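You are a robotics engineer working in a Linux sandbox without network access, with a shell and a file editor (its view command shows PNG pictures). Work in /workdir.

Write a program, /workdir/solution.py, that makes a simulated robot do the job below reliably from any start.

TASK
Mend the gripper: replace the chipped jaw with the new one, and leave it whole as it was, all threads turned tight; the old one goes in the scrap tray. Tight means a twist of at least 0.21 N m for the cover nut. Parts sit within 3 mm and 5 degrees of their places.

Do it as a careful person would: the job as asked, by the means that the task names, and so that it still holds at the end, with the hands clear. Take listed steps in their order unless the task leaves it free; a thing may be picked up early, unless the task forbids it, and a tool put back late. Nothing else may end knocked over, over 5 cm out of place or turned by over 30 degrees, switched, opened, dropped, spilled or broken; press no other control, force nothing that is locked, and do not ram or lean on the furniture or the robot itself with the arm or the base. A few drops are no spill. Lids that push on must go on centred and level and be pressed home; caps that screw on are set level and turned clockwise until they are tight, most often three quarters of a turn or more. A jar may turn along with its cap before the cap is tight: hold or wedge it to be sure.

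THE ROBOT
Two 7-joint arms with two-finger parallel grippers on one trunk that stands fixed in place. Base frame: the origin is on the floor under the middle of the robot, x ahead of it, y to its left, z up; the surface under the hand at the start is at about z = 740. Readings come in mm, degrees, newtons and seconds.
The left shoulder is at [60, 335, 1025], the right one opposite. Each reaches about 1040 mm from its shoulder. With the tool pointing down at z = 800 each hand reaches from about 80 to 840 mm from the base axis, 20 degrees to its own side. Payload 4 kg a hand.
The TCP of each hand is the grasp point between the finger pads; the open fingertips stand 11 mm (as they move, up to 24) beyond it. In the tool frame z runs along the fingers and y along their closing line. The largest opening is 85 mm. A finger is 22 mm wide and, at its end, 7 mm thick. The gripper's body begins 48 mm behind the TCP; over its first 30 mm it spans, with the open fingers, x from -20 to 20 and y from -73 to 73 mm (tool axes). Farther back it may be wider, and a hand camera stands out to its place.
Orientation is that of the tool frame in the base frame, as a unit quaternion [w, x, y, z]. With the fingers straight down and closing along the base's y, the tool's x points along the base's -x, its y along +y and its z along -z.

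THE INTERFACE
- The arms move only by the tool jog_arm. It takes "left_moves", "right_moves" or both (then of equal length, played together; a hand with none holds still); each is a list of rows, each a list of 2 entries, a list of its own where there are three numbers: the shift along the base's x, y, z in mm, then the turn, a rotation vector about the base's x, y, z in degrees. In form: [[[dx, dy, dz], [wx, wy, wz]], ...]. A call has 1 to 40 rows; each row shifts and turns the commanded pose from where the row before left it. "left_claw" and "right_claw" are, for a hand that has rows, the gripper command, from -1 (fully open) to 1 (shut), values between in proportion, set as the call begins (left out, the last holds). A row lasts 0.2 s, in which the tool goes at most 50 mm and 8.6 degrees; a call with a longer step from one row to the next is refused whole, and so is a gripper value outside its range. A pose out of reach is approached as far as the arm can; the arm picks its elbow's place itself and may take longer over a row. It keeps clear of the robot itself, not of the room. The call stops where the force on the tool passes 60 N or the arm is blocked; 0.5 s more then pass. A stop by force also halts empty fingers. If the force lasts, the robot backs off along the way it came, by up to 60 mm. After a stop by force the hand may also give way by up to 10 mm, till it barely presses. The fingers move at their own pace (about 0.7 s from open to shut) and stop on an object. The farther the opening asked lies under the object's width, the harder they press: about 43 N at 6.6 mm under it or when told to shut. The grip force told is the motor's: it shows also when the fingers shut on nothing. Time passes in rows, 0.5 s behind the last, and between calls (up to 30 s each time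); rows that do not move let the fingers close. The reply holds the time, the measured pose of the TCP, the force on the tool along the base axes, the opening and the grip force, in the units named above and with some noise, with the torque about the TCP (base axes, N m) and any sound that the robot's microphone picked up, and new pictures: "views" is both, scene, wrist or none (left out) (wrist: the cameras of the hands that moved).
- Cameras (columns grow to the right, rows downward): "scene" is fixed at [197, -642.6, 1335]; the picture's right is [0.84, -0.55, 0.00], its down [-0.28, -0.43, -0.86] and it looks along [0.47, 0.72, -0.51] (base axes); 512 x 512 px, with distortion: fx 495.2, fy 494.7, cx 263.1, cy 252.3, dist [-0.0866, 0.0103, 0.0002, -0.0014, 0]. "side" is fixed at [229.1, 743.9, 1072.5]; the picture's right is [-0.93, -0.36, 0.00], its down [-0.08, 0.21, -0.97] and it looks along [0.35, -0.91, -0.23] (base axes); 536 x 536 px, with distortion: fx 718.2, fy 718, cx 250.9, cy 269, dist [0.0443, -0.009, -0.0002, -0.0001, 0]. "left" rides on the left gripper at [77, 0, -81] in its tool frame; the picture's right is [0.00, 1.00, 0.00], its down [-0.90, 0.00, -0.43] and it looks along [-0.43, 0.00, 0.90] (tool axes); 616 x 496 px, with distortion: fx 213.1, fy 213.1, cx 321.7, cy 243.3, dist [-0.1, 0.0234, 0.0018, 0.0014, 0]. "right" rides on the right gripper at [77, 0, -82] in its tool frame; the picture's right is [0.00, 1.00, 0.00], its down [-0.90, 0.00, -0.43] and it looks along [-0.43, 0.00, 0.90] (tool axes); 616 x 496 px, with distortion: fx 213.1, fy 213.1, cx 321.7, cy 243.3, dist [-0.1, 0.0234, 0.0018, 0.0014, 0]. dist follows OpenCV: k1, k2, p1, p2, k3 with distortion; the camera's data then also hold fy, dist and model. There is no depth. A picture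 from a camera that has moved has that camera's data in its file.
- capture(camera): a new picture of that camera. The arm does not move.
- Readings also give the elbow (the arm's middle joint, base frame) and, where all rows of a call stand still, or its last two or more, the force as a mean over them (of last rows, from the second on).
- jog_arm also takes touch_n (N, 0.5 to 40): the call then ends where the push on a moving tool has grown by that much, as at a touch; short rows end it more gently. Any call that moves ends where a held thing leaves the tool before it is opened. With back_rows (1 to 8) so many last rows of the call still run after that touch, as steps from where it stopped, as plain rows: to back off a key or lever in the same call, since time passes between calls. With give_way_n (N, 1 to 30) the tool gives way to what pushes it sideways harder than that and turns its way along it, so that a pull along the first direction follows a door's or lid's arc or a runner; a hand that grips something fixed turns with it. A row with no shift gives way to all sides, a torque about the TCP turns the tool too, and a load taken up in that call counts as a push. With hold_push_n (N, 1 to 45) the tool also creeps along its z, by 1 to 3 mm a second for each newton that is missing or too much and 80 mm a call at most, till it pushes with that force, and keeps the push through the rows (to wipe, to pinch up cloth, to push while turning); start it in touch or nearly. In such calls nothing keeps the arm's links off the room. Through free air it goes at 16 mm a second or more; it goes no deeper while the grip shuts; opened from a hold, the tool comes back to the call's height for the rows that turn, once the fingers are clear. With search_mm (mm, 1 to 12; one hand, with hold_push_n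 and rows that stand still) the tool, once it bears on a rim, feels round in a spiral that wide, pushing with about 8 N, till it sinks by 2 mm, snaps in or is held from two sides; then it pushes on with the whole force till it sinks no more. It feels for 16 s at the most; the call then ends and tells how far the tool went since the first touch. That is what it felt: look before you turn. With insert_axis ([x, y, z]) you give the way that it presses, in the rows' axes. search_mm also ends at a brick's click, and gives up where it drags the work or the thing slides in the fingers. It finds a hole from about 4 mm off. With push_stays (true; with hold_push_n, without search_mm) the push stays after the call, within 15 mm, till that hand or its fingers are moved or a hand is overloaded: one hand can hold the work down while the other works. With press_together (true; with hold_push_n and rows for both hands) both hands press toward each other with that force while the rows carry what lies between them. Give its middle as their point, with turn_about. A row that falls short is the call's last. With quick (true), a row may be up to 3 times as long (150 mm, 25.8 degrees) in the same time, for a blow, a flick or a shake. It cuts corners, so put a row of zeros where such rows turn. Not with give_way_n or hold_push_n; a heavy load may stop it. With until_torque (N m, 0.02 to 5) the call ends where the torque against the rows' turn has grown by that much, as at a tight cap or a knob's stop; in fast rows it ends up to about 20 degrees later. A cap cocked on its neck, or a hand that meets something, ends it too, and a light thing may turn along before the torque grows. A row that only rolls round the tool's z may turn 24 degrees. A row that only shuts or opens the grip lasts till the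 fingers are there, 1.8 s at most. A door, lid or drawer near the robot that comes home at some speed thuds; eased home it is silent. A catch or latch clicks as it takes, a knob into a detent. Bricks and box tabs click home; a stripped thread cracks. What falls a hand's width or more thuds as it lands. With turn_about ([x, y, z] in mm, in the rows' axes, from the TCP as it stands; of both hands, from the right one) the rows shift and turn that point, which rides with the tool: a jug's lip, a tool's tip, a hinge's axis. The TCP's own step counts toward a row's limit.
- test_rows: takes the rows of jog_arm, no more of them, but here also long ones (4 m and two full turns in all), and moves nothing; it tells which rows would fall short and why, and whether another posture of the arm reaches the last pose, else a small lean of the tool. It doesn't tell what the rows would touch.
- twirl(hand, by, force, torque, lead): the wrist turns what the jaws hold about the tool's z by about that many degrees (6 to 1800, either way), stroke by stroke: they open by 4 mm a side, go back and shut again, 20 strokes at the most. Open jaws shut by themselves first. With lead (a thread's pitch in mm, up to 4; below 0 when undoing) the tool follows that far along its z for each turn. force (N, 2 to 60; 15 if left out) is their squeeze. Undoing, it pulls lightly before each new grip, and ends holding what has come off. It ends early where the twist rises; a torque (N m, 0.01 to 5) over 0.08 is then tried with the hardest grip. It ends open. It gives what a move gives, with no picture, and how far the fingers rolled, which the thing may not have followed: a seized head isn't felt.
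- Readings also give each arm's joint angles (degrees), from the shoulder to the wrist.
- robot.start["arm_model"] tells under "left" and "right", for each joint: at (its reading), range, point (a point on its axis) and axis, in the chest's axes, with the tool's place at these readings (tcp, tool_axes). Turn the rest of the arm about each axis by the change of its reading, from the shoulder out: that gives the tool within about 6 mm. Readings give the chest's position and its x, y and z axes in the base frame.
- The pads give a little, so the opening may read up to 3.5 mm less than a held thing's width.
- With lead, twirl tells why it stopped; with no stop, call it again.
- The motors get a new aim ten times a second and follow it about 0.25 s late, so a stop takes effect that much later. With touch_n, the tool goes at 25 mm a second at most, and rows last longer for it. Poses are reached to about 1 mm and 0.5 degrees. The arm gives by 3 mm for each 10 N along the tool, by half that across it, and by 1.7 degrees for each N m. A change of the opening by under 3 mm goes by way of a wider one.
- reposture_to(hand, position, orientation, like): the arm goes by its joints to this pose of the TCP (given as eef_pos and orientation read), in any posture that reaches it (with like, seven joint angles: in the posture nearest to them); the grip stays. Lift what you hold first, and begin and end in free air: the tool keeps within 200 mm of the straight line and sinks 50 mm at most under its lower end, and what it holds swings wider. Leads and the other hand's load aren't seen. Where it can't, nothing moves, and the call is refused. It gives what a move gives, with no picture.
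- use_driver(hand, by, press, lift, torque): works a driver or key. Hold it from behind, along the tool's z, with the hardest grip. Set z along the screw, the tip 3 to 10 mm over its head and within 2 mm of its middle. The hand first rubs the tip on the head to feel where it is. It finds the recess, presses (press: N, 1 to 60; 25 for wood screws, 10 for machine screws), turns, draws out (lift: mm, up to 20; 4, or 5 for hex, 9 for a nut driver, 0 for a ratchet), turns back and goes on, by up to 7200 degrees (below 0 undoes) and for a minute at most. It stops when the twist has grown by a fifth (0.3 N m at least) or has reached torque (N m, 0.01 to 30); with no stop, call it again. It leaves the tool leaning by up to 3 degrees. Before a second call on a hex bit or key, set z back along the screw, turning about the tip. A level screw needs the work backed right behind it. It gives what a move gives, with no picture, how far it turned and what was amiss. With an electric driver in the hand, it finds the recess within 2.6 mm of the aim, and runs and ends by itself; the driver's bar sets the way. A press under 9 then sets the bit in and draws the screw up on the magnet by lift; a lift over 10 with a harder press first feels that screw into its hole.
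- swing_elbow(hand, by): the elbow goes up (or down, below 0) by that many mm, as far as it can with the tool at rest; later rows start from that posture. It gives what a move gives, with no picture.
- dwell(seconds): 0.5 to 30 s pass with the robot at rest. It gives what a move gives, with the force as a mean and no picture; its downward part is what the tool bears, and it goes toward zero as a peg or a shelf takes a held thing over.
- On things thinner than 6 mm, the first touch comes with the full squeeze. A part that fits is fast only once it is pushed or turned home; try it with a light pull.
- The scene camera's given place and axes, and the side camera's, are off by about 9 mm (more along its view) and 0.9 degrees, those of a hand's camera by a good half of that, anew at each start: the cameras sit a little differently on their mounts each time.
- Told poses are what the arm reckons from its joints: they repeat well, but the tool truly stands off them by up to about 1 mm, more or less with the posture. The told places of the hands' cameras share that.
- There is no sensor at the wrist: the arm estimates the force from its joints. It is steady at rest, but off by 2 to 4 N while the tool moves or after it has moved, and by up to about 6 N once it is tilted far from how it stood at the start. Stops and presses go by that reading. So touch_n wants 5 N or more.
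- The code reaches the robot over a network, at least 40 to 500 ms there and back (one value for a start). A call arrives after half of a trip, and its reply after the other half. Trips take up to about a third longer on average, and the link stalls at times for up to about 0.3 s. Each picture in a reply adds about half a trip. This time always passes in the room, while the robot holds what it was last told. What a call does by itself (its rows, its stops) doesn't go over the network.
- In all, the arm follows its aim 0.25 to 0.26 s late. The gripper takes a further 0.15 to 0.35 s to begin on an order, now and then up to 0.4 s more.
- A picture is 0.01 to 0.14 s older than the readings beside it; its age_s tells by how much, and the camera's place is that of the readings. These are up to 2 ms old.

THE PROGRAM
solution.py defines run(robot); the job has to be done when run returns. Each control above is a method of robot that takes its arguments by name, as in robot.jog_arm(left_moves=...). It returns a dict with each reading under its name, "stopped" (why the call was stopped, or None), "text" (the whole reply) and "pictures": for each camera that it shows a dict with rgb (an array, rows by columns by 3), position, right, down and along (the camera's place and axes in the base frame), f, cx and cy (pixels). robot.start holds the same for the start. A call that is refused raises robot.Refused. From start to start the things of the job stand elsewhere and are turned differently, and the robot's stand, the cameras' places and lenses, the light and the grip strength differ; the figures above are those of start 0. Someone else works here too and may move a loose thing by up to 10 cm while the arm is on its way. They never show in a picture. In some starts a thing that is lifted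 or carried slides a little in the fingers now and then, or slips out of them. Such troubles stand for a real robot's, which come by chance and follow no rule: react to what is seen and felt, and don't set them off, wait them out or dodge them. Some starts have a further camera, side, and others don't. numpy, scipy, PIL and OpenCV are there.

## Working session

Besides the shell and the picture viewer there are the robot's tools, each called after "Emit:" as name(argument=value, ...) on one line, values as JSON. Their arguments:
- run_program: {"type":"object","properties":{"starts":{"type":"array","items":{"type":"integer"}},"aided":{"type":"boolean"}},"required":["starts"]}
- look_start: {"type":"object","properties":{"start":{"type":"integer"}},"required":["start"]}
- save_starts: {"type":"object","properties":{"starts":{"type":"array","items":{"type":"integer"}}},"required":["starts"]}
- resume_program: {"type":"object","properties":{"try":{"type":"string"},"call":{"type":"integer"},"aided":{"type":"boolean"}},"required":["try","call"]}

Start 0 reads:
clock: 0.0
left_eef_pos: [527.1, 133.6, 1029.0]
left_orientation: [0.0, 0.0, 1.0, 0.0]
left_contact_force: [0.0, 0.0, 0.0]
left_wrist_torque: [0.0, 0.0, 0.0]
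left_grip_width: 85.1
left_grip_force: 0.1
left_joint angles: [2.4, 32.5, -36.6, 71.7, 18.9, 81.7, 142.7]
left_elbow: [283.0, 326.9, 1382.1]
right_eef_pos: [462.7, -285.9, 1102.6]
right_orientation: [0.001, 0.001, 1.0, 0.001]
right_contact_force: [0.0, 0.0, 0.0]
right_wrist_torque: [0.0, 0.0, 0.0]
right_grip_width: 85.1
right_grip_force: 0.0
right_joint angles: [-39.6, 27.5, -74.4, 80.3, 26.5, 91.4, 147.8]
right_elbow: [198.9, -458.0, 1401.0]
chest position: [-0.1, 0.2, 1024.9]
chest axes: [[1.0, -0.0002, 0.0], [0.0002, 1.0, 0.0], [0.0, 0.0, 1.0]]
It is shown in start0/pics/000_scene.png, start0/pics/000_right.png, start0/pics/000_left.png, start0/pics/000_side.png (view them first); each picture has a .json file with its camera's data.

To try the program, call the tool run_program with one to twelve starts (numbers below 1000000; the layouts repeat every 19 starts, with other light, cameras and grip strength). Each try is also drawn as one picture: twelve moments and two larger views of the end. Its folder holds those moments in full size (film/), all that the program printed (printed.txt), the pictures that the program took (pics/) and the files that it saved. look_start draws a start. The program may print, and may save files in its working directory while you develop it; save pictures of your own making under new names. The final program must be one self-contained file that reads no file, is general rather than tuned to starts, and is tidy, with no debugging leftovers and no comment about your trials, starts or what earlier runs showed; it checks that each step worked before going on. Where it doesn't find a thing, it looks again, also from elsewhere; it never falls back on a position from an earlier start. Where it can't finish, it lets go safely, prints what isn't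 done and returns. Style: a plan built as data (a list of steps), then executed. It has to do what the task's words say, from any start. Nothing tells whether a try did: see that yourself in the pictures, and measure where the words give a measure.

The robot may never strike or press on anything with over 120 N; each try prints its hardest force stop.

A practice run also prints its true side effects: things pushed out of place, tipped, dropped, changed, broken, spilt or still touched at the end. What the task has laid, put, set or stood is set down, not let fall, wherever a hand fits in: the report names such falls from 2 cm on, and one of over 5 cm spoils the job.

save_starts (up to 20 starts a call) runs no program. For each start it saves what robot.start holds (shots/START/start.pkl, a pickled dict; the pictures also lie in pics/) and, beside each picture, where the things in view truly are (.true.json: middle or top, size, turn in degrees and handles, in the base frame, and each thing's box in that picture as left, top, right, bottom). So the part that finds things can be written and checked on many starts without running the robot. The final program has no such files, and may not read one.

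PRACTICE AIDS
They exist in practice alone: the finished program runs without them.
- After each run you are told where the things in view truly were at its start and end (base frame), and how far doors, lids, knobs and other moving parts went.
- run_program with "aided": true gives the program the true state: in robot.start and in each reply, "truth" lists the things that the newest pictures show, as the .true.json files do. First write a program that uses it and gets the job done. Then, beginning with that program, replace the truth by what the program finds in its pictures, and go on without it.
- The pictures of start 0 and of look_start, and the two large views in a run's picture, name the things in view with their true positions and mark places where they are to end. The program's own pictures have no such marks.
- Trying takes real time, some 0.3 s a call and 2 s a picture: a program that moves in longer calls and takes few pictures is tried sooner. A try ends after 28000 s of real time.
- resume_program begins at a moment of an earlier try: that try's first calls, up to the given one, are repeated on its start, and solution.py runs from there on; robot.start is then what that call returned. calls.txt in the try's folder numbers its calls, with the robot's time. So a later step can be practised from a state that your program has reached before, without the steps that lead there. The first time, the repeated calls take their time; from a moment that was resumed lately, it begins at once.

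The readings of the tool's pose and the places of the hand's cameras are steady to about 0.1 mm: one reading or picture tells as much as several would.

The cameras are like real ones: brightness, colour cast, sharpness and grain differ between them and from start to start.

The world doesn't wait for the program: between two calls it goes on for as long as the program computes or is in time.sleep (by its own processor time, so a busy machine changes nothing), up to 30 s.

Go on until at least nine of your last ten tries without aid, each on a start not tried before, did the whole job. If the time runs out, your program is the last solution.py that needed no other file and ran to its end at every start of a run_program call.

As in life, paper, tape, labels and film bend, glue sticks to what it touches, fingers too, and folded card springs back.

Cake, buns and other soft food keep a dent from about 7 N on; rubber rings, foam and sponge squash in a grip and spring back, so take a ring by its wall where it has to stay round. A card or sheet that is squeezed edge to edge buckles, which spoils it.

```bash
cd /workdir; ls -laR . | head -50; cat start0/pics/*.json; nproc; free -g; python3 -V
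```

```text
.:
total 16
drwxr-xr-x  4 agent agent 4096 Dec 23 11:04 .
drwxr-xr-x 22 root  root  4096 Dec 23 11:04 ..
drwxr-xr-x  2 agent agent 4096 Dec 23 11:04 pics
drwxr-xr-x  3 agent agent 4096 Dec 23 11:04 start0

./pics:
total 8
drwxr-xr-x 2 agent agent 4096 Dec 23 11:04 .
drwxr-xr-x 4 agent agent 4096 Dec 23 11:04 ..

./start0:
total 12
drwxr-xr-x 3 agent agent 4096 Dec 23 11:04 .
drwxr-xr-x 4 agent agent 4096 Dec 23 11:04 ..
drwxr-xr-x 2 agent agent 4096 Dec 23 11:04 pics

./start0/pics:
total 1548
drwxr-xr-x 2 agent agent   4096 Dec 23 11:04 .
drwxr-xr-x 3 agent agent   4096 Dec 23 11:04 ..
-rw-r--r-- 1 agent agent    268 Jan  1  1970 000_left.json
-rw-r--r-- 1 agent agent 366030 Jan  1  1970 000_left.png
-rw-r--r-- 1 agent agent    269 Jan  1  1970 000_right.json
-rw-r--r-- 1 agent agent 378514 Jan  1  1970 000_right.png
-rw-r--r-- 1 agent agent    276 Jan  1  1970 000_scene.json
-rw-r--r-- 1 agent agent 390604 Jan  1  1970 000_scene.png
-rw-r--r-- 1 agent agent    273 Jan  1  1970 000_side.json
-rw-r--r-- 1 agent agent 413910 Jan  1  1970 000_side.png
{"position": [450.0, 132.8, 1110.6], "right": [0.0004, 1.0, 0.0008], "down": [0.9028, -0.0007, 0.4301], "along": [0.4301, 0.0006, -0.9028], "f": 213.1, "cx": 321.7, "cy": 243.3, "fy": 213.1, "dist": [-0.1, 0.0234, 0.0018, 0.0014, 0], "model": "radial", "age_s": 0.029}{"position": [385.2, -285.4, 1183.7], "right": [0.0016, 1.0, 0.0016], "down": [0.9022, -0.0021, 0.4314], "along": [0.4314, 0.0007, -0.9022], "f": 213.1, "cx": 321.7, "cy": 243.3, "fy": 213.1, "dist": [-0.1, 0.0234, 0.0018, 0.0014, 0], "model": "radial", "age_s": 0.048}{"position": [197.0, -642.6, 1335.0], "right": [0.8353, -0.5498, 0.0], "down": [-0.2825, -0.4292, -0.8579], "along": [0.4717, 0.7166, -0.5139], "f": 495.2, "cx": 263.1, "cy": 252.3, "fy":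 494.7, "dist": [-0.0866, 0.0103, 0.0002, -0.0014, 0], "model": "radial", "age_s": 0.029}{"position": [229.1, 743.9, 1072.5], "right": [-0.9337, -0.3581, 0.0], "down": [-0.082, 0.2138, -0.9734], "along": [0.3486, -0.9089, -0.229], "f": 718.2, "cx": 250.9, "cy": 269.0, "fy": 718.0, "dist": [0.0443, -0.009, -0.0002, -0.0001, 0], "model": "radial", "age_s": 0.04}2
               total        used        free      shared  buff/cache   available
Mem:               3           0           3           0           0           3
Swap:              0           0           0
Python 3.13.15
```

View /workdir/start0/pics/000_scene.png

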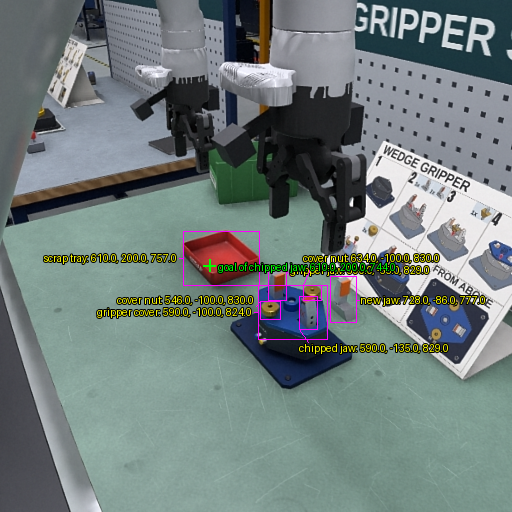

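View /workdir/start0/pics/000_right.png

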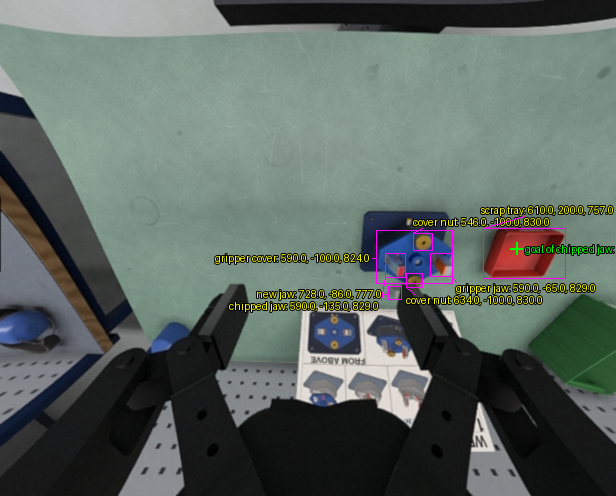

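View /workdir/start0/pics/000_left.png

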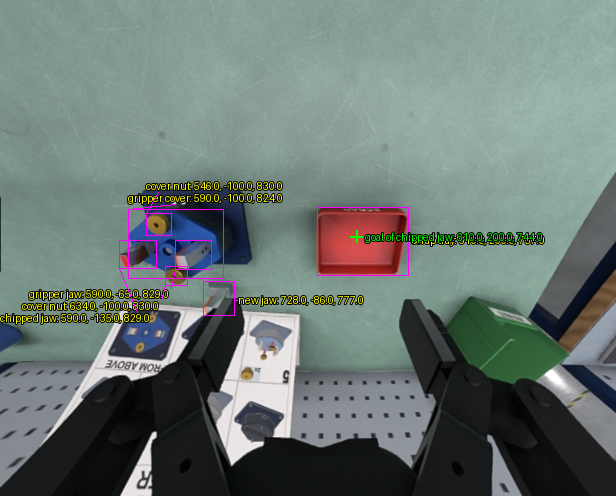

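View /workdir/start0/pics/000_side.png

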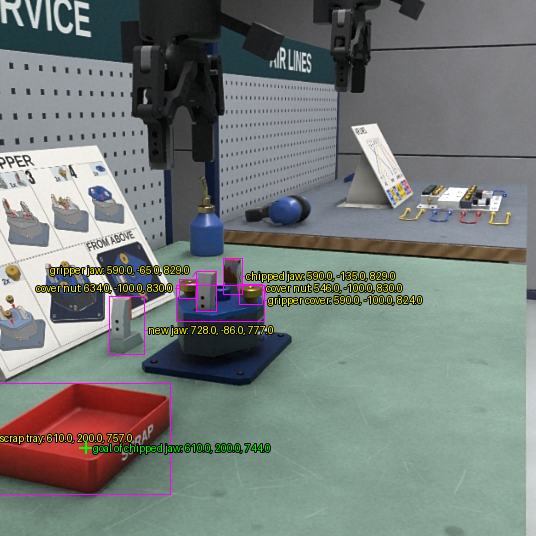

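Emit:
save_starts(starts=[0,1,2,3,4,5,6,7,8,9,10,11,12,13,14,15,16,17,18])

```text
shots/0: start.pkl, pics/000_scene.true.json, pics/000_right.true.json, pics/000_left.true.json, pics/000_side.true.json
shots/1: start.pkl, pics/000_scene.true.json, pics/000_right.true.json, pics/000_left.true.json, pics/000_side.true.json
shots/2: start.pkl, pics/000_scene.true.json, pics/000_right.true.json, pics/000_left.true.json, pics/000_side.true.json
shots/3: start.pkl, pics/000_scene.true.json, pics/000_right.true.json, pics/000_left.true.json, pics/000_side.true.json
shots/4: start.pkl, pics/000_scene.true.json, pics/000_right.true.json, pics/000_left.true.json, pics/000_side.true.json
shots/5: start.pkl, pics/000_scene.true.json, pics/000_right.true.json, pics/000_left.true.json, pics/000_side.true.json
shots/6: start.pkl, pics/000_scene.true.json, pics/000_right.true.json, pics/000_left.true.json, pics/000_side.true.json
shots/7: start.pkl, pics/000_scene.true.json, pics/000_right.true.json, pics/000_left.true.json, pics/000_side.true.json
shots/8: start.pkl, pics/000_scene.true.json, pics/000_right.true.json, pics/000_left.true.json, pics/000_side.true.json
shots/9: start.pkl, pics/000_scene.true.json, pics/000_right.true.json, pics/000_left.true.json, pics/000_side.true.json
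shots/10: start.pkl, pics/000_scene.true.json, pics/000_right.true.json, pics/000_left.true.json, pics/000_side.true.json
shots/11: start.pkl, pics/000_scene.true.json, pics/000_right.true.json, pics/000_left.true.json, pics/000_side.true.json
shots/12: start.pkl, pics/000_scene.true.json, pics/000_right.true.json, pics/000_left.true.json, pics/000_side.true.json
shots/13: start.pkl, pics/000_scene.true.json, pics/000_right.true.json, pics/000_left.true.json, pics/000_side.true.json
shots/14: start.pkl, pics/000_scene.true.json, pics/000_right.true.json, pics/000_left.true.json, pics/000_side.true.json
shots/15: start.pkl, pics/000_scene.true.json, pics/000_right.true.json, pics/000_left.true.json, pics/000_side.true.json
shots/16: start.pkl, pics/000_scene.true.json, pics/000_right.true.json, pics/000_left.true.json, pics/000_side.true.json
shots/17: start.pkl, pics/000_scene.true.json, pics/000_right.true.json, pics/000_left.true.json, pics/000_side.true.json
shots/18: start.pkl, pics/000_scene.true.json, pics/000_right.true.json, pics/000_left.true.json, pics/000_side.true.json
```

```bash
cd /workdir; ls -R shots/0; cat shots/0/pics/000_scene.true.json; echo; python3 -c "
import pickle
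s=pickle.load(open('shots/0/start.pkl','rb'))
for k,v in s.items():
    if k=='pictures':
        for c,p in v.items(): print(c,{a:(b if a!='rgb' else b.shape) for a,b in p.items()})
    else: print(k,':',v)
"; pip list 2>/dev/null
```

```text
shots/0:
pics
start.pkl

shots/0/pics:
000_left.json
000_left.png
000_left.true.json
000_right.json
000_right.png
000_right.true.json
000_scene.json
000_scene.png
000_scene.true.json
000_side.json
000_side.png
000_side.true.json
{"time_s": 0.0, "things": [{"name": "gripper jaw", "centre": [590.0, -65.0, 829.0], "size": [54.0, 24.0, 74.0], "yaw": 90.0, "tilt": 0, "foot_top_z": [792.0, 866.0], "box": [268, 270, 286, 300]}, {"name": "new jaw", "centre": [728.0, -86.0, 777.0], "size": [54.0, 24.0, 74.0], "yaw": 87.0, "tilt": 0, "foot_top_z": [740.0, 814.0], "box": [330, 276, 356, 322]}, {"name": "gripper cover", "centre": [590.0, -100.0, 824.0], "size": [148.0, 116.0, 24.0], "yaw": -90.0, "tilt": 0, "foot_top_z": [812.0, 836.0], "box": [258, 285, 327, 339]}, {"name": "cover nut", "centre": [546.0, -100.0, 830.0], "size": [30.0, 29.0, 20.0], "yaw": -90.0, "tilt": 0, "foot_top_z": [820.0, 840.0], "box": [260, 301, 280, 319]}, {"name": "cover nut", "centre": [634.0, -100.0, 830.0], "size": [30.0, 29.0, 20.0], "yaw": -90.0, "tilt": 0, "foot_top_z": [820.0, 840.0], "box": [303, 285, 321, 300]}, {"name": "chipped jaw", "centre": [590.0, -135.0, 829.0], "size": [54.0, 24.0, 74.0], "yaw": -90.0, "tilt": 0, "foot_top_z": [792.0, 866.0], "box": [299, 296, 317, 329]}, {"name": "scrap", "top": [610.0, 200.0, 744.0], "size": [144.0, 114.0], "yaw": -90.0}, {"name": "scrap tray", "centre": [610.0, 200.0, 757.0], "size": [150.0, 120.0, 35.0], "yaw": -90.0, "tilt": 0, "foot_top_z": [740.0, 775.0], "box": [183, 231, 259, 285]}]}
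stopped : None
text : clock: 0.0
left_eef_pos: [527.1, 133.6, 1029.0]
left_orientation: [0.0, 0.0, 1.0, 0.0]
left_contact_force: [0.0, 0.0, 0.0]
left_wrist_torque: [0.0, 0.0, 0.0]
left_grip_width: 85.1
left_grip_force: 0.1
left_joint angles: [2.4, 32.5, -36.6, 71.7, 18.9, 81.7, 142.7]
left_elbow: [283.0, 326.9, 1382.1]
right_eef_pos: [462.7, -285.9, 1102.6]
right_orientation: [0.001, 0.001, 1.0, 0.001]
right_contact_force: [0.0, 0.0, 0.0]
right_wrist_torque: [0.0, 0.0, 0.0]
right_grip_width: 85.1
right_grip_force: 0.0
right_joint angles: [-39.6, 27.5, -74.4, 80.3, 26.5, 91.4, 147.8]
right_elbow: [198.9, -458.0, 1401.0]
chest position: [-0.1, 0.2, 1024.9]
chest axes: [[1.0, -0.0002, 0.0], [0.0002, 1.0, 0.0], [0.0, 0.0, 1.0]]
clock : 0.0
left_eef_pos : [527.1, 133.6, 1029.0]
left_orientation : [0.0, 0.0, 1.0, 0.0]
left_contact_force : [0.0, 0.0, 0.0]
left_wrist_torque : [0.0, 0.0, 0.0]
left_grip_width : 85.1
left_grip_force : 0.1
left_joint angles : [2.4, 32.5, -36.6, 71.7, 18.9, 81.7, 142.7]
left_elbow : [283.0, 326.9, 1382.1]
right_eef_pos : [462.7, -285.9, 1102.6]
right_orientation : [0.001, 0.001, 1.0, 0.001]
right_contact_force : [0.0, 0.0, 0.0]
right_wrist_torque : [0.0, 0.0, 0.0]
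right_grip_width : 85.1
right_grip_force : 0.0
right_joint angles : [-39.6, 27.5, -74.4, 80.3, 26.5, 91.4, 147.8]
right_elbow : [198.9, -458.0, 1401.0]
chest position : [-0.1, 0.2, 1024.9]
chest axes : [[1.0, -0.0002, 0.0], [0.0002, 1.0, 0.0], [0.0, 0.0, 1.0]]
scene {'position': array([ 197. , -642.6, 1335. ]), 'right': array([ 0.8353, -0.5498,  0.    ]), 'down': array([-0.2825, -0.4292, -0.8579]), 'along': array([ 0.4717,  0.7166, -0.5139]), 'f': 495.2, 'cx': 263.1, 'cy': 252.3, 'fy': 494.7, 'dist': array([-0.0866,  0.0103,  0.0002, -0.0014,  0.    ]), 'model': 'radial', 'age_s': 0.029, 'rgb': (512, 512, 3)}
right {'position': array([ 385.2, -285.4, 1183.7]), 'right': array([0.0016, 1.    , 0.0016]), 'down': array([ 0.9022, -0.0021,  0.4314]), 'along': array([ 4.314e-01,  7.000e-04, -9.022e-01]), 'f': 213.1, 'cx': 321.7, 'cy': 243.3, 'fy': 213.1, 'dist': array([-0.1   ,  0.0234,  0.0018,  0.0014,  0.    ]), 'model': 'radial', 'age_s': 0.048, 'rgb': (496, 616, 3)}
left {'position': array([ 450. ,  132.8, 1110.6]), 'right': array([4.e-04, 1.e+00, 8.e-04]), 'down': array([ 9.028e-01, -7.000e-04,  4.301e-01]), 'along': array([ 4.301e-01,  6.000e-04, -9.028e-01]), 'f': 213.1, 'cx': 321.7, 'cy': 243.3, 'fy': 213.1, 'dist': array([-0.1   ,  0.0234,  0.0018,  0.0014,  0.    ]), 'model': 'radial', 'age_s': 0.029, 'rgb': (496, 616, 3)}
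side {'position': array([ 229.1,  743.9, 1072.5]), 'right': array([-0.9337, -0.3581,  0.    ]), 'down': array([-0.082 ,  0.2138, -0.9734]), 'along': array([ 0.3486, -0.9089, -0.229 ]), 'f': 718.2, 'cx': 250.9, 'cy': 269.0, 'fy': 718.0, 'dist': array([ 0.0443, -0.009 , -0.0002, -0.0001,  0.    ]), 'model': 'radial', 'age_s': 0.04, 'rgb': (536, 536, 3)}
arm_model : {'left': {'at': [2.39, 32.5, -36.6, 71.68, 18.93, 81.7, 142.72], 'range': [[-175.0, 175.0], [-126.0, 126.0], [-175.0, 175.0], [2.0, 145.0], [-175.0, 175.0], [-117.0, 117.0], [-175.0, 175.0]], 'point': [[60.0, 330.0, -128.4], [60.2, 335.4, 0.0], [173.4, 337.0, 177.4], [283.0, 327.3, 356.9], [443.6, 197.4, 328.9], [526.9, 133.8, 313.6], [526.9, 133.7, 146.1]], 'axis': [[0.0, 0.0, -1.0], [0.0417, 0.9991, 0.0], [0.5369, -0.0224, 0.8434], [0.536, 0.7811, -0.3204], [0.7873, -0.5994, -0.1444], [0.6058, 0.7956, 0.0006], [0.0003, 0.0005, -1.0]], 'slides': [False, False, False, False, False, False, False], 'tcp': [526.9, 133.8, 4.1], 'tool_axes': [[-1.0, 0.0002, -0.0003], [0.0002, 1.0, 0.0005], [0.0003, 0.0005, -1.0]]}, 'right': {'at': [-39.63, 27.53, -74.38, 80.32, 26.46, 91.39, 147.8], 'range': [[-175.0, 175.0], [-126.0, 126.0], [-175.0, 175.0], [2.0, 145.0], [-175.0, 175.0], [-117.0, 117.0], [-175.0, 175.0]], 'point': [[60.0, -330.0, -128.4], [56.6, -334.1, 0.0], [127.4, -401.1, 186.6], [199.2, -458.3, 376.0], [372.5, -342.7, 384.3], [462.1, -286.3, 387.1], [462.4, -286.0, 219.7]], 'axis': [[0.0, 0.0, 1.0], [0.6379, 0.7701, 0.0], [-0.3559, 0.2948, -0.8868], [-0.4861, 0.7521, 0.4451], [-0.8467, -0.5315, -0.0265], [-0.5317, 0.847, -0.0003], [-0.002, -0.0009, 1.0]], 'slides': [False, False, False, False, False, False, False], 'tcp': [462.7, -285.8, 77.6], 'tool_axes': [[-1.0, 0.0014, -0.002], [0.0014, 1.0, 0.0009], [0.002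, 0.0009, -1.0]]}}
```

```bash
cd /workdir; python3 -c "
import pickle,json
for i in range(19):
    s=pickle.load(open(f'shots/{i}/start.pkl','rb'))
    print(i,s['left_eef_pos'],s['right_eef_pos'],s['chest position'],list(s['pictures']), s['pictures']['scene']['position'])
    seen={}
    for c in ['scene','left','right','side']:
        try: t=json.load(open(f'shots/{i}/pics/000_{c}.true.json'))
        except: continue
        for o in (t if isinstance(t,list) else t['things']):
            o={k:v for k,v in o.items() if k!='box'}
            seen[json.dumps(o)]=1
    for k in seen: print('   ',k)
" | cut -c1-220 | head -60
```

```text
0 [527.1, 133.6, 1029.0] [462.7, -285.9, 1102.6] [-0.1, 0.2, 1024.9] ['scene', 'right', 'left', 'side'] [ 197.  -642.6 1335. ]
    {"name": "gripper jaw", "centre": [590.0, -65.0, 829.0], "size": [54.0, 24.0, 74.0], "yaw": 90.0, "tilt": 0, "foot_top_z": [792.0, 866.0]}
    {"name": "new jaw", "centre": [728.0, -86.0, 777.0], "size": [54.0, 24.0, 74.0], "yaw": 87.0, "tilt": 0, "foot_top_z": [740.0, 814.0]}
    {"name": "gripper cover", "centre": [590.0, -100.0, 824.0], "size": [148.0, 116.0, 24.0], "yaw": -90.0, "tilt": 0, "foot_top_z": [812.0, 836.0]}
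    {"name": "cover nut", "centre": [546.0, -100.0, 830.0], "size": [30.0, 29.0, 20.0], "yaw": -90.0, "tilt": 0, "foot_top_z": [820.0, 840.0]}
    {"name": "cover nut", "centre": [634.0, -100.0, 830.0], "size": [30.0, 29.0, 20.0], "yaw": -90.0, "tilt": 0, "foot_top_z": [820.0, 840.0]}
    {"name": "chipped jaw", "centre": [590.0, -135.0, 829.0], "size": [54.0, 24.0, 74.0], "yaw": -90.0, "tilt": 0, "foot_top_z": [792.0, 866.0]}
    {"name": "scrap", "top": [610.0, 200.0, 744.0], "size": [144.0, 114.0], "yaw": -90.0}
    {"name": "scrap tray", "centre": [610.0, 200.0, 757.0], "size": [150.0, 120.0, 35.0], "yaw": -90.0, "tilt": 0, "foot_top_z": [740.0, 775.0]}
1 [512.2, 180.9, 1048.4] [465.6, -280.4, 1088.1] [-0.2, -0.1, 1024.8] ['scene', 'right', 'left', 'side'] [ 430.5 -671.1 1317.1]
    {"name": "gripper jaw", "centre": [590.0, -65.0, 829.0], "size": [54.0, 24.0, 74.0], "yaw": 90.0, "tilt": 0, "foot_top_z": [792.0, 866.0]}
    {"name": "new jaw", "centre": [468.0, -182.0, 777.0], "size": [54.0, 24.0, 74.0], "yaw": 83.0, "tilt": 0, "foot_top_z": [740.0, 814.0]}
    {"name": "gripper cover", "centre": [590.0, -100.0, 824.0], "size": [148.0, 116.0, 24.0], "yaw": -90.0, "tilt": 0, "foot_top_z": [812.0, 836.0]}
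    {"name": "cover nut", "centre": [546.0, -100.0, 830.0], "size": [30.0, 29.0, 20.0], "yaw": -90.0, "tilt": 0, "foot_top_z": [820.0, 840.0]}
    {"name": "cover nut", "centre": [634.0, -100.0, 830.0], "size": [30.0, 29.0, 20.0], "yaw": -90.0, "tilt": 0, "foot_top_z": [820.0, 840.0]}
    {"name": "chipped jaw", "centre": [590.0, -135.0, 829.0], "size": [54.0, 24.0, 74.0], "yaw": -90.0, "tilt": 0, "foot_top_z": [792.0, 866.0]}
    {"name": "scrap", "top": [610.0, 200.0, 744.0], "size": [144.0, 114.0], "yaw": -90.0}
    {"name": "scrap tray", "centre": [610.0, 200.0, 757.0], "size": [150.0, 120.0, 35.0], "yaw": -90.0, "tilt": 0, "foot_top_z": [740.0, 775.0]}
2 [508.1, 190.9, 1027.8] [489.9, -315.2, 1023.2] [0.1, -0.0, 1025.0] ['scene', 'right', 'left', 'side'] [ 954.4 -736.9 1825.1]
    {"name": "gripper jaw", "centre": [590.0, -65.0, 829.0], "size": [54.0, 24.0, 74.0], "yaw": 90.0, "tilt": 0, "foot_top_z": [792.0, 866.0]}
    {"name": "new jaw", "centre": [727.0, -76.0, 777.0], "size": [54.0, 24.0, 74.0], "yaw": -92.0, "tilt": 0, "foot_top_z": [740.0, 814.0]}
    {"name": "gripper cover", "centre": [590.0, -100.0, 824.0], "size": [148.0, 116.0, 24.0], "yaw": -90.0, "tilt": 0, "foot_top_z": [812.0, 836.0]}
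    {"name": "cover nut", "centre": [546.0, -100.0, 830.0], "size": [30.0, 29.0, 20.0], "yaw": -90.0, "tilt": 0, "foot_top_z": [820.0, 840.0]}
    {"name": "cover nut", "centre": [634.0, -100.0, 830.0], "size": [30.0, 29.0, 20.0], "yaw": -90.0, "tilt": 0, "foot_top_z": [820.0, 840.0]}
    {"name": "chipped jaw", "centre": [590.0, -135.0, 829.0], "size": [54.0, 24.0, 74.0], "yaw": -90.0, "tilt": 0, "foot_top_z": [792.0, 866.0]}
    {"name": "scrap", "top": [610.0, 200.0, 744.0], "size": [144.0, 114.0], "yaw": -90.0}
    {"name": "scrap tray", "centre": [610.0, 200.0, 757.0], "size": [150.0, 120.0, 35.0], "yaw": -90.0, "tilt": 0, "foot_top_z": [740.0, 775.0]}
3 [485.5, 244.3, 1059.0] [431.4, -158.7, 1062.2] [-0.1, -0.0, 1024.8] ['scene', 'right', 'left', 'side'] [ 192.1 -758.2 1701.5]
    {"name": "gripper jaw", "centre": [590.0, -15.0, 829.0], "size": [54.0, 24.0, 74.0], "yaw": 90.0, "tilt": 0, "foot_top_z": [792.0, 866.0]}
    {"name": "new jaw", "centre": [621.0, -222.0, 777.0], "size": [54.0, 24.0, 74.0], "yaw": 33.0, "tilt": 0, "foot_top_z": [740.0, 814.0]}
    {"name": "gripper cover", "centre": [590.0, -50.0, 824.0], "size": [148.0, 116.0, 24.0], "yaw": -90.0, "tilt": 0, "foot_top_z": [812.0, 836.0]}
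    {"name": "cover nut", "centre": [546.0, -50.0, 830.0], "size": [30.0, 29.0, 20.0], "yaw": -90.0, "tilt": 0, "foot_top_z": [820.0, 840.0]}
    {"name": "cover nut", "centre": [634.0, -50.0, 830.0], "size": [30.0, 29.0, 20.0], "yaw": -90.0, "tilt": 0, "foot_top_z": [820.0, 840.0]}
    {"name": "chipped jaw", "centre": [590.0, -85.0, 829.0], "size": [54.0, 24.0, 74.0], "yaw": -90.0, "tilt": 0, "foot_top_z": [792.0, 866.0]}
    {"name": "scrap", "top": [610.0, 250.0, 744.0], "size": [144.0, 114.0], "yaw": -90.0}
    {"name": "scrap tray", "centre": [610.0, 250.0, 757.0], "size": [150.0, 120.0, 35.0], "yaw": -90.0, "tilt": 0, "foot_top_z": [740.0, 775.0]}
4 [427.0, 170.6, 1120.2] [500.0, -214.5, 1049.8] [-0.0, -0.0, 1025.0] ['scene', 'right', 'left', 'side'] [ 270.5  637.2 1382.4]
    {"name": "gripper jaw", "centre": [590.0, -15.0, 829.0], "size": [54.0, 24.0, 74.0], "yaw": 90.0, "tilt": 0, "foot_top_z": [792.0, 866.0]}
    {"name": "new jaw", "centre": [550.0, -406.0, 777.0], "size": [54.0, 24.0, 74.0], "yaw": 89.0, "tilt": 0, "foot_top_z": [740.0, 814.0]}
    {"name": "gripper cover", "centre": [590.0, -50.0, 824.0], "size": [148.0, 116.0, 24.0], "yaw": -90.0, "tilt": 0, "foot_top_z": [812.0, 836.0]}
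    {"name": "cover nut", "centre": [546.0, -50.0, 830.0], "size": [30.0, 29.0, 20.0], "yaw": -90.0, "tilt": 0, "foot_top_z": [820.0, 840.0]}
    {"name": "cover nut", "centre": [634.0, -50.0, 830.0], "size": [30.0, 29.0, 20.0], "yaw": -90.0, "tilt": 0, "foot_top_z": [820.0, 840.0]}
    {"name": "chipped jaw", "centre": [590.0, -85.0, 829.0], "size": [54.0, 24.0, 74.0], "yaw": -90.0, "tilt": 0, "foot_top_z": [792.0, 866.0]}
    {"name": "scrap", "top": [610.0, 250.0, 744.0], "size": [144.0, 114.0], "yaw": -90.0}
    {"name": "scrap tray", "centre": [610.0, 250.0, 757.0], "size": [150.0, 120.0, 35.0], "yaw": -90.0, "tilt": 0, "foot_top_z": [740.0, 775.0]}
    {"name": "leaflet", "centre": [853.0, -56.0, 873.0], "size": [420.0, 193.0, 265.0], "yaw": -85.0, "tilt": 0, "foot_top_z": [740.0, 1005.0]}
5 [455.2, 68.7, 1076.6] [469.6, -273.5, 1066.1] [-0.0, 0.1, 1024.6] ['scene', 'right', 'left', 'side'] [ 147.3 -987.1 1489.2]
    {"name": "gripper jaw", "centre": [690.0, -165.0, 829.0], "size": [54.0, 24.0, 74.0], "yaw": 90.0, "tilt": 0, "foot_top_z": [792.0, 866.0]}
    {"name": "new jaw", "centre": [585.0, -99.0, 777.0], "size": [54.0, 24.0, 74.0], "yaw": 7.0, "tilt": 0, "foot_top_z": [740.0, 814.0]}
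    {"name": "gripper cover", "centre": [690.0, -200.0, 824.0], "size": [148.0, 116.0, 24.0], "yaw": -90.0, "tilt": 0, "foot_top_z": [812.0, 836.0]}
    {"name": "cover nut", "centre": [646.0, -200.0, 830.0], "size": [30.0, 29.0, 20.0], "yaw": -90.0, "tilt": 0, "foot_top_z": [820.0, 840.0]}
    {"name": "cover nut", "centre": [734.0, -200.0, 830.0], "size": [30.0, 29.0, 20.0], "yaw": -90.0, "tilt": 0, "foot_top_z": [820.0, 840.0]}
    {"name": "chipped jaw", "centre": [690.0, -235.0, 829.0], "size": [54.0, 24.0, 74.0], "yaw": -90.0, "tilt": 0, "foot_top_z": [792.0, 866.0]}
    {"name": "scrap", "top": [710.0, 100.0, 744.0], "size": [144.0, 114.0], "yaw": -90.0}
    {"name": "scrap tray", "centre": [710.0, 100.0, 757.0], "size": [150.0, 120.0, 35.0], "yaw": -90.0, "tilt": 0, "foot_top_z": [740.0, 775.0]}
6 [421.6, 180.9, 1105.3] [489.2, -237.6, 1057.6] [-0.2, -0.0, 1024.8] ['scene', 'right', 'left', 'side'] [ 442.6  685.9 1365.1]
    {"name": "gripper jaw", "centre": [640.0, -15.0, 829.0], "size": [54.0, 24.0, 74.0], "yaw": 90.0, "tilt": 0, "foot_top_z": [792.0, 866.0]}
    {"name": "new jaw", "centre": [535.0, -290.0, 777.0], "size": [54.0, 24.0, 74.0], "yaw": 98.0, "tilt": 0, "foot_top_z": [740.0, 814.0]}
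    {"name": "gripper cover", "centre": [640.0, -50.0, 824.0], "size": [148.0, 116.0, 24.0], "yaw": -90.0, "tilt": 0, "foot_top_z": [812.0, 836.0]}
    {"name": "cover nut", "centre": [596.0, -50.0, 830.0], "size": [30.0, 29.0, 20.0], "yaw": -90.0, "tilt": 0, "foot_top_z": [820.0, 840.0]}Exception ignored on flushing sys.stdout:
BrokenPipeError: [Errno 32] Broken pipe
```

```bash
cd /workdir; mkdir -p dev my; cat > dev/common.py <<'E'
import pickle,json,numpy as np,cv2,os
def load(i):
    s=pickle.load(open(f'/workdir/shots/{i}/start.pkl','rb'))
    seen={}
    for c in ['scene','left','right','side']:
        try: t=json.load(open(f'/workdir/shots/{i}/pics/000_{c}.true.json'))
        except: continue
        for o in t['things']:
            o={k:v for k,v in o.items() if k!='box'}
            seen[json.dumps(o)]=o
    return s,list(seen.values())
E
cd dev; python3 -c "
from common import *
for i in range(19):
    s,t=load(i)
    print(i,s['left_eef_pos'],s['right_eef_pos'],s['chest position'],list(s['pictures']), s['pictures']['scene']['position'], s['pictures']['left']['f'], s['pictures']['left']['rgb'].shape)
    print('     ',[(o['name'],o.get('centre'),o['yaw']) for o in t if o['name'] not in('scrap','cover nut','gripper jaw')], set(tuple(o['size']) for o in t).__len__())
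"
python3 -c "
from common import *
from PIL import Image
for c in ['scene','right','left']:
  for k in range(2):
    W=Image.new('RGB',(2000,1500))
    for j,i in enumerate(range(k*12,min(19,k*12+12))):
        s,t=load(i)
        im=Image.fromarray(s['pictures'][c]['rgb']); im.thumbnail((500,500))
        W.paste(im,(j%4*500,j//4*500))
    W.save(f'../my/m_{c}{k}.png')
"
```

```text
0 [527.1, 133.6, 1029.0] [462.7, -285.9, 1102.6] [-0.1, 0.2, 1024.9] ['scene', 'right', 'left', 'side'] [ 197.  -642.6 1335. ] 213.1 (496, 616, 3)
      [('new jaw', [728.0, -86.0, 777.0], 87.0), ('gripper cover', [590.0, -100.0, 824.0], -90.0), ('chipped jaw', [590.0, -135.0, 829.0], -90.0), ('scrap tray', [610.0, 200.0, 757.0], -90.0)] 5
1 [512.2, 180.9, 1048.4] [465.6, -280.4, 1088.1] [-0.2, -0.1, 1024.8] ['scene', 'right', 'left', 'side'] [ 430.5 -671.1 1317.1] 213.1 (496, 616, 3)
      [('new jaw', [468.0, -182.0, 777.0], 83.0), ('gripper cover', [590.0, -100.0, 824.0], -90.0), ('chipped jaw', [590.0, -135.0, 829.0], -90.0), ('scrap tray', [610.0, 200.0, 757.0], -90.0)] 5
2 [508.1, 190.9, 1027.8] [489.9, -315.2, 1023.2] [0.1, -0.0, 1025.0] ['scene', 'right', 'left', 'side'] [ 954.4 -736.9 1825.1] 213.1 (496, 616, 3)
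      [('new jaw', [727.0, -76.0, 777.0], -92.0), ('gripper cover', [590.0, -100.0, 824.0], -90.0), ('chipped jaw', [590.0, -135.0, 829.0], -90.0), ('scrap tray', [610.0, 200.0, 757.0], -90.0)] 5
3 [485.5, 244.3, 1059.0] [431.4, -158.7, 1062.2] [-0.1, -0.0, 1024.8] ['scene', 'right', 'left', 'side'] [ 192.1 -758.2 1701.5] 213.1 (496, 616, 3)
      [('new jaw', [621.0, -222.0, 777.0], 33.0), ('gripper cover', [590.0, -50.0, 824.0], -90.0), ('chipped jaw', [590.0, -85.0, 829.0], -90.0), ('scrap tray', [610.0, 250.0, 757.0], -90.0)] 5
4 [427.0, 170.6, 1120.2] [500.0, -214.5, 1049.8] [-0.0, -0.0, 1025.0] ['scene', 'right', 'left', 'side'] [ 270.5  637.2 1382.4] 213.1 (496, 616, 3)
      [('new jaw', [550.0, -406.0, 777.0], 89.0), ('gripper cover', [590.0, -50.0, 824.0], -90.0), ('chipped jaw', [590.0, -85.0, 829.0], -90.0), ('scrap tray', [610.0, 250.0, 757.0], -90.0), ('leaflet', [853.0, -56.0, 873.0], -85.0)] 6
5 [455.2, 68.7, 1076.6] [469.6, -273.5, 1066.1] [-0.0, 0.1, 1024.6] ['scene', 'right', 'left', 'side'] [ 147.3 -987.1 1489.2] 213.1 (496, 616, 3)
      [('new jaw', [585.0, -99.0, 777.0], 7.0), ('gripper cover', [690.0, -200.0, 824.0], -90.0), ('chipped jaw', [690.0, -235.0, 829.0], -90.0), ('scrap tray', [710.0, 100.0, 757.0], -90.0)] 5
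6 [421.6, 180.9, 1105.3] [489.2, -237.6, 1057.6] [-0.2, -0.0, 1024.8] ['scene', 'right', 'left', 'side'] [ 442.6  685.9 1365.1] 213.1 (496, 616, 3)
      [('new jaw', [535.0, -290.0, 777.0], 98.0), ('gripper cover', [640.0, -50.0, 824.0], -90.0), ('chipped jaw', [640.0, -85.0, 829.0], -90.0), ('scrap tray', [660.0, 250.0, 757.0], -90.0)] 5
7 [538.3, 74.1, 1029.6] [499.3, -379.8, 1024.8] [-0.0, 0.0, 1024.9] ['scene', 'right', 'left', 'side'] [ -146.8 -1121.   1858.1] 213.1 (496, 616, 3)
      [('new jaw', [379.0, -314.0, 777.0], 108.0), ('gripper cover', [590.0, -200.0, 824.0], -90.0), ('chipped jaw', [590.0, -235.0, 829.0], -90.0), ('scrap tray', [610.0, 100.0, 757.0], -90.0), ('leaflet', [842.0, -122.0, 873.0], -85.0)] 6
8 [421.7, 182.5, 1100.8] [407.1, -214.2, 1112.1] [-0.0, -0.0, 1024.8] ['scene', 'right', 'left', 'side'] [ 174.2 -656.3 1403.2] 213.1 (496, 616, 3)
      [('new jaw', [410.0, -67.0, 777.0], -50.0), ('gripper cover', [590.0, -50.0, 824.0], -90.0), ('chipped jaw', [590.0, -85.0, 829.0], -90.0), ('scrap tray', [610.0, 250.0, 757.0], -90.0)] 5
9 [452.2, 87.1, 1079.9] [452.9, -301.1, 1072.1] [-0.0, -0.0, 1024.8] ['scene', 'right', 'left', 'side'] [ 207.6 -999.6 1598.8] 213.1 (496, 616, 3)
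      [('new jaw', [625.0, -392.0, 777.0], -9.0), ('gripper cover', [590.0, -150.0, 824.0], -90.0), ('chipped jaw', [590.0, -185.0, 829.0], -90.0), ('scrap tray', [610.0, 150.0, 757.0], -90.0), ('leaflet', [821.0, -205.0, 873.0], -91.0)] 6
10 [439.6, 135.9, 1076.6] [464.0, -283.3, 1044.3] [-0.0, -0.0, 1024.9] ['scene', 'right', 'left', 'side'] [ 476.3 -972.  1642.6] 213.1 (496, 616, 3)
      [('new jaw', [595.0, -343.0, 777.0], 87.0), ('gripper cover', [590.0, -100.0, 824.0], -90.0), ('chipped jaw', [590.0, -135.0, 829.0], -90.0), ('scrap tray', [610.0, 200.0, 757.0], -90.0)] 5
11 [453.5, 76.8, 1056.0] [462.2, -287.3, 1072.3] [-0.1, 0.1, 1024.8] ['scene', 'right', 'left', 'side'] [ 549.5  452.1 1483.7] 213.1 (496, 616, 3)
      [('new jaw', [577.0, -412.0, 777.0], 138.0), ('gripper cover', [640.0, -200.0, 824.0], -90.0), ('chipped jaw', [640.0, -235.0, 829.0], -90.0), ('scrap tray', [660.0, 100.0, 757.0], -90.0)] 5
12 [436.9, 142.9, 1064.1] [493.1, -228.6, 1059.3] [0.0, 0.1, 1024.6] ['scene', 'right', 'left', 'side'] [ 384.4  549.3 1521.7] 213.1 (496, 616, 3)
      [('new jaw', [725.0, -26.0, 777.0], 96.0), ('drive wedge', [590.0, -100.0, 802.0], -90.0), ('gripper cover', [590.0, -100.0, 824.0], -90.0), ('chipped jaw', [590.0, -135.0, 829.0], -90.0), ('scrap tray', [610.0, 200.0, 757.0], -90.0)] 6
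13 [494.2, 226.4, 1033.6] [505.4, -199.3, 1032.0] [0.1, -0.0, 1024.7] ['scene', 'right', 'left', 'side'] [ 799.3 -440.  1512.3] 213.1 (496, 616, 3)
      [('new jaw', [489.0, -208.0, 777.0], 10.0), ('drive wedge', [590.0, -50.0, 802.0], -90.0), ('gripper cover', [590.0, -50.0, 824.0], -90.0), ('chipped jaw', [590.0, -85.0, 829.0], -90.0), ('scrap tray', [610.0, 250.0, 757.0], -90.0), ('leaflet', [838.0, -57.0, 873.0], -92.0)] 7
14 [447.7, 104.4, 1044.1] [441.4, -316.8, 1094.2] [-0.1, 0.0, 1024.7] ['scene', 'right', 'left', 'side'] [  -52.8 -1135.4  1949.7] 213.1 (496, 616, 3)
      [('new jaw', [626.0, -405.0, 777.0], -29.0), ('gripper cover', [590.0, -200.0, 824.0], -90.0), ('chipped jaw', [590.0, -235.0, 829.0], -90.0), ('scrap tray', [610.0, 100.0, 757.0], -90.0)] 5
15 [420.9, 184.9, 1080.0] [501.5, -209.4, 1016.9] [-0.1, -0.0, 1024.7] ['scene', 'right', 'left', 'side'] [1095.3 -515.1 1433.1] 213.1 (496, 616, 3)
      [('new jaw', [643.0, -282.0, 777.0], -57.0), ('gripper cover', [640.0, -50.0, 824.0], -90.0), ('chipped jaw', [640.0, -85.0, 829.0], -90.0), ('scrap tray', [660.0, 250.0, 757.0], -90.0)] 5
16 [503.4, 205.8, 1031.0] [478.1, -258.0, 1049.6] [-0.2, 0.1, 1024.7] ['scene', 'right', 'left', 'side'] [1058.6  332.1 1458.6] 213.1 (496, 616, 3)
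      [('new jaw', [533.0, -239.0, 777.0], -45.0), ('gripper cover', [590.0, -50.0, 824.0], -90.0), ('chipped jaw', [590.0, -85.0, 829.0], -90.0), ('scrap tray', [610.0, 250.0, 757.0], -90.0)] 5
17 [503.5, 204.6, 1024.2] [495.1, -225.9, 1045.5] [-0.2, -0.1, 1024.8] ['scene', 'right', 'left', 'side'] [ 569.2  715.9 1351.8] 213.1 (496, 616, 3)
      [('new jaw', [546.0, 93.0, 777.0], 50.0), ('drive wedge', [590.0, -50.0, 802.0], -90.0), ('gripper cover', [590.0, -50.0, 824.0], -90.0), ('chipped jaw', [590.0, -85.0, 829.0], -90.0), ('scrap tray', [610.0, 250.0, 757.0], -90.0), ('leaflet', [864.0, -93.0, 873.0], -106.0)] 7
18 [436.7, 143.5, 1045.2] [394.5, -236.4, 1121.1] [0.0, -0.0, 1024.9] ['scene', 'right', 'left', 'side'] [ 819.6  400.  1541.9] 213.1 (496, 616, 3)
      [('new jaw', [426.0, -308.0, 777.0], -110.0), ('gripper cover', [590.0, -100.0, 824.0], -90.0), ('chipped jaw', [590.0, -135.0, 829.0], -90.0), ('scrap tray', [610.0, 200.0, 757.0], -90.0)] 5
```

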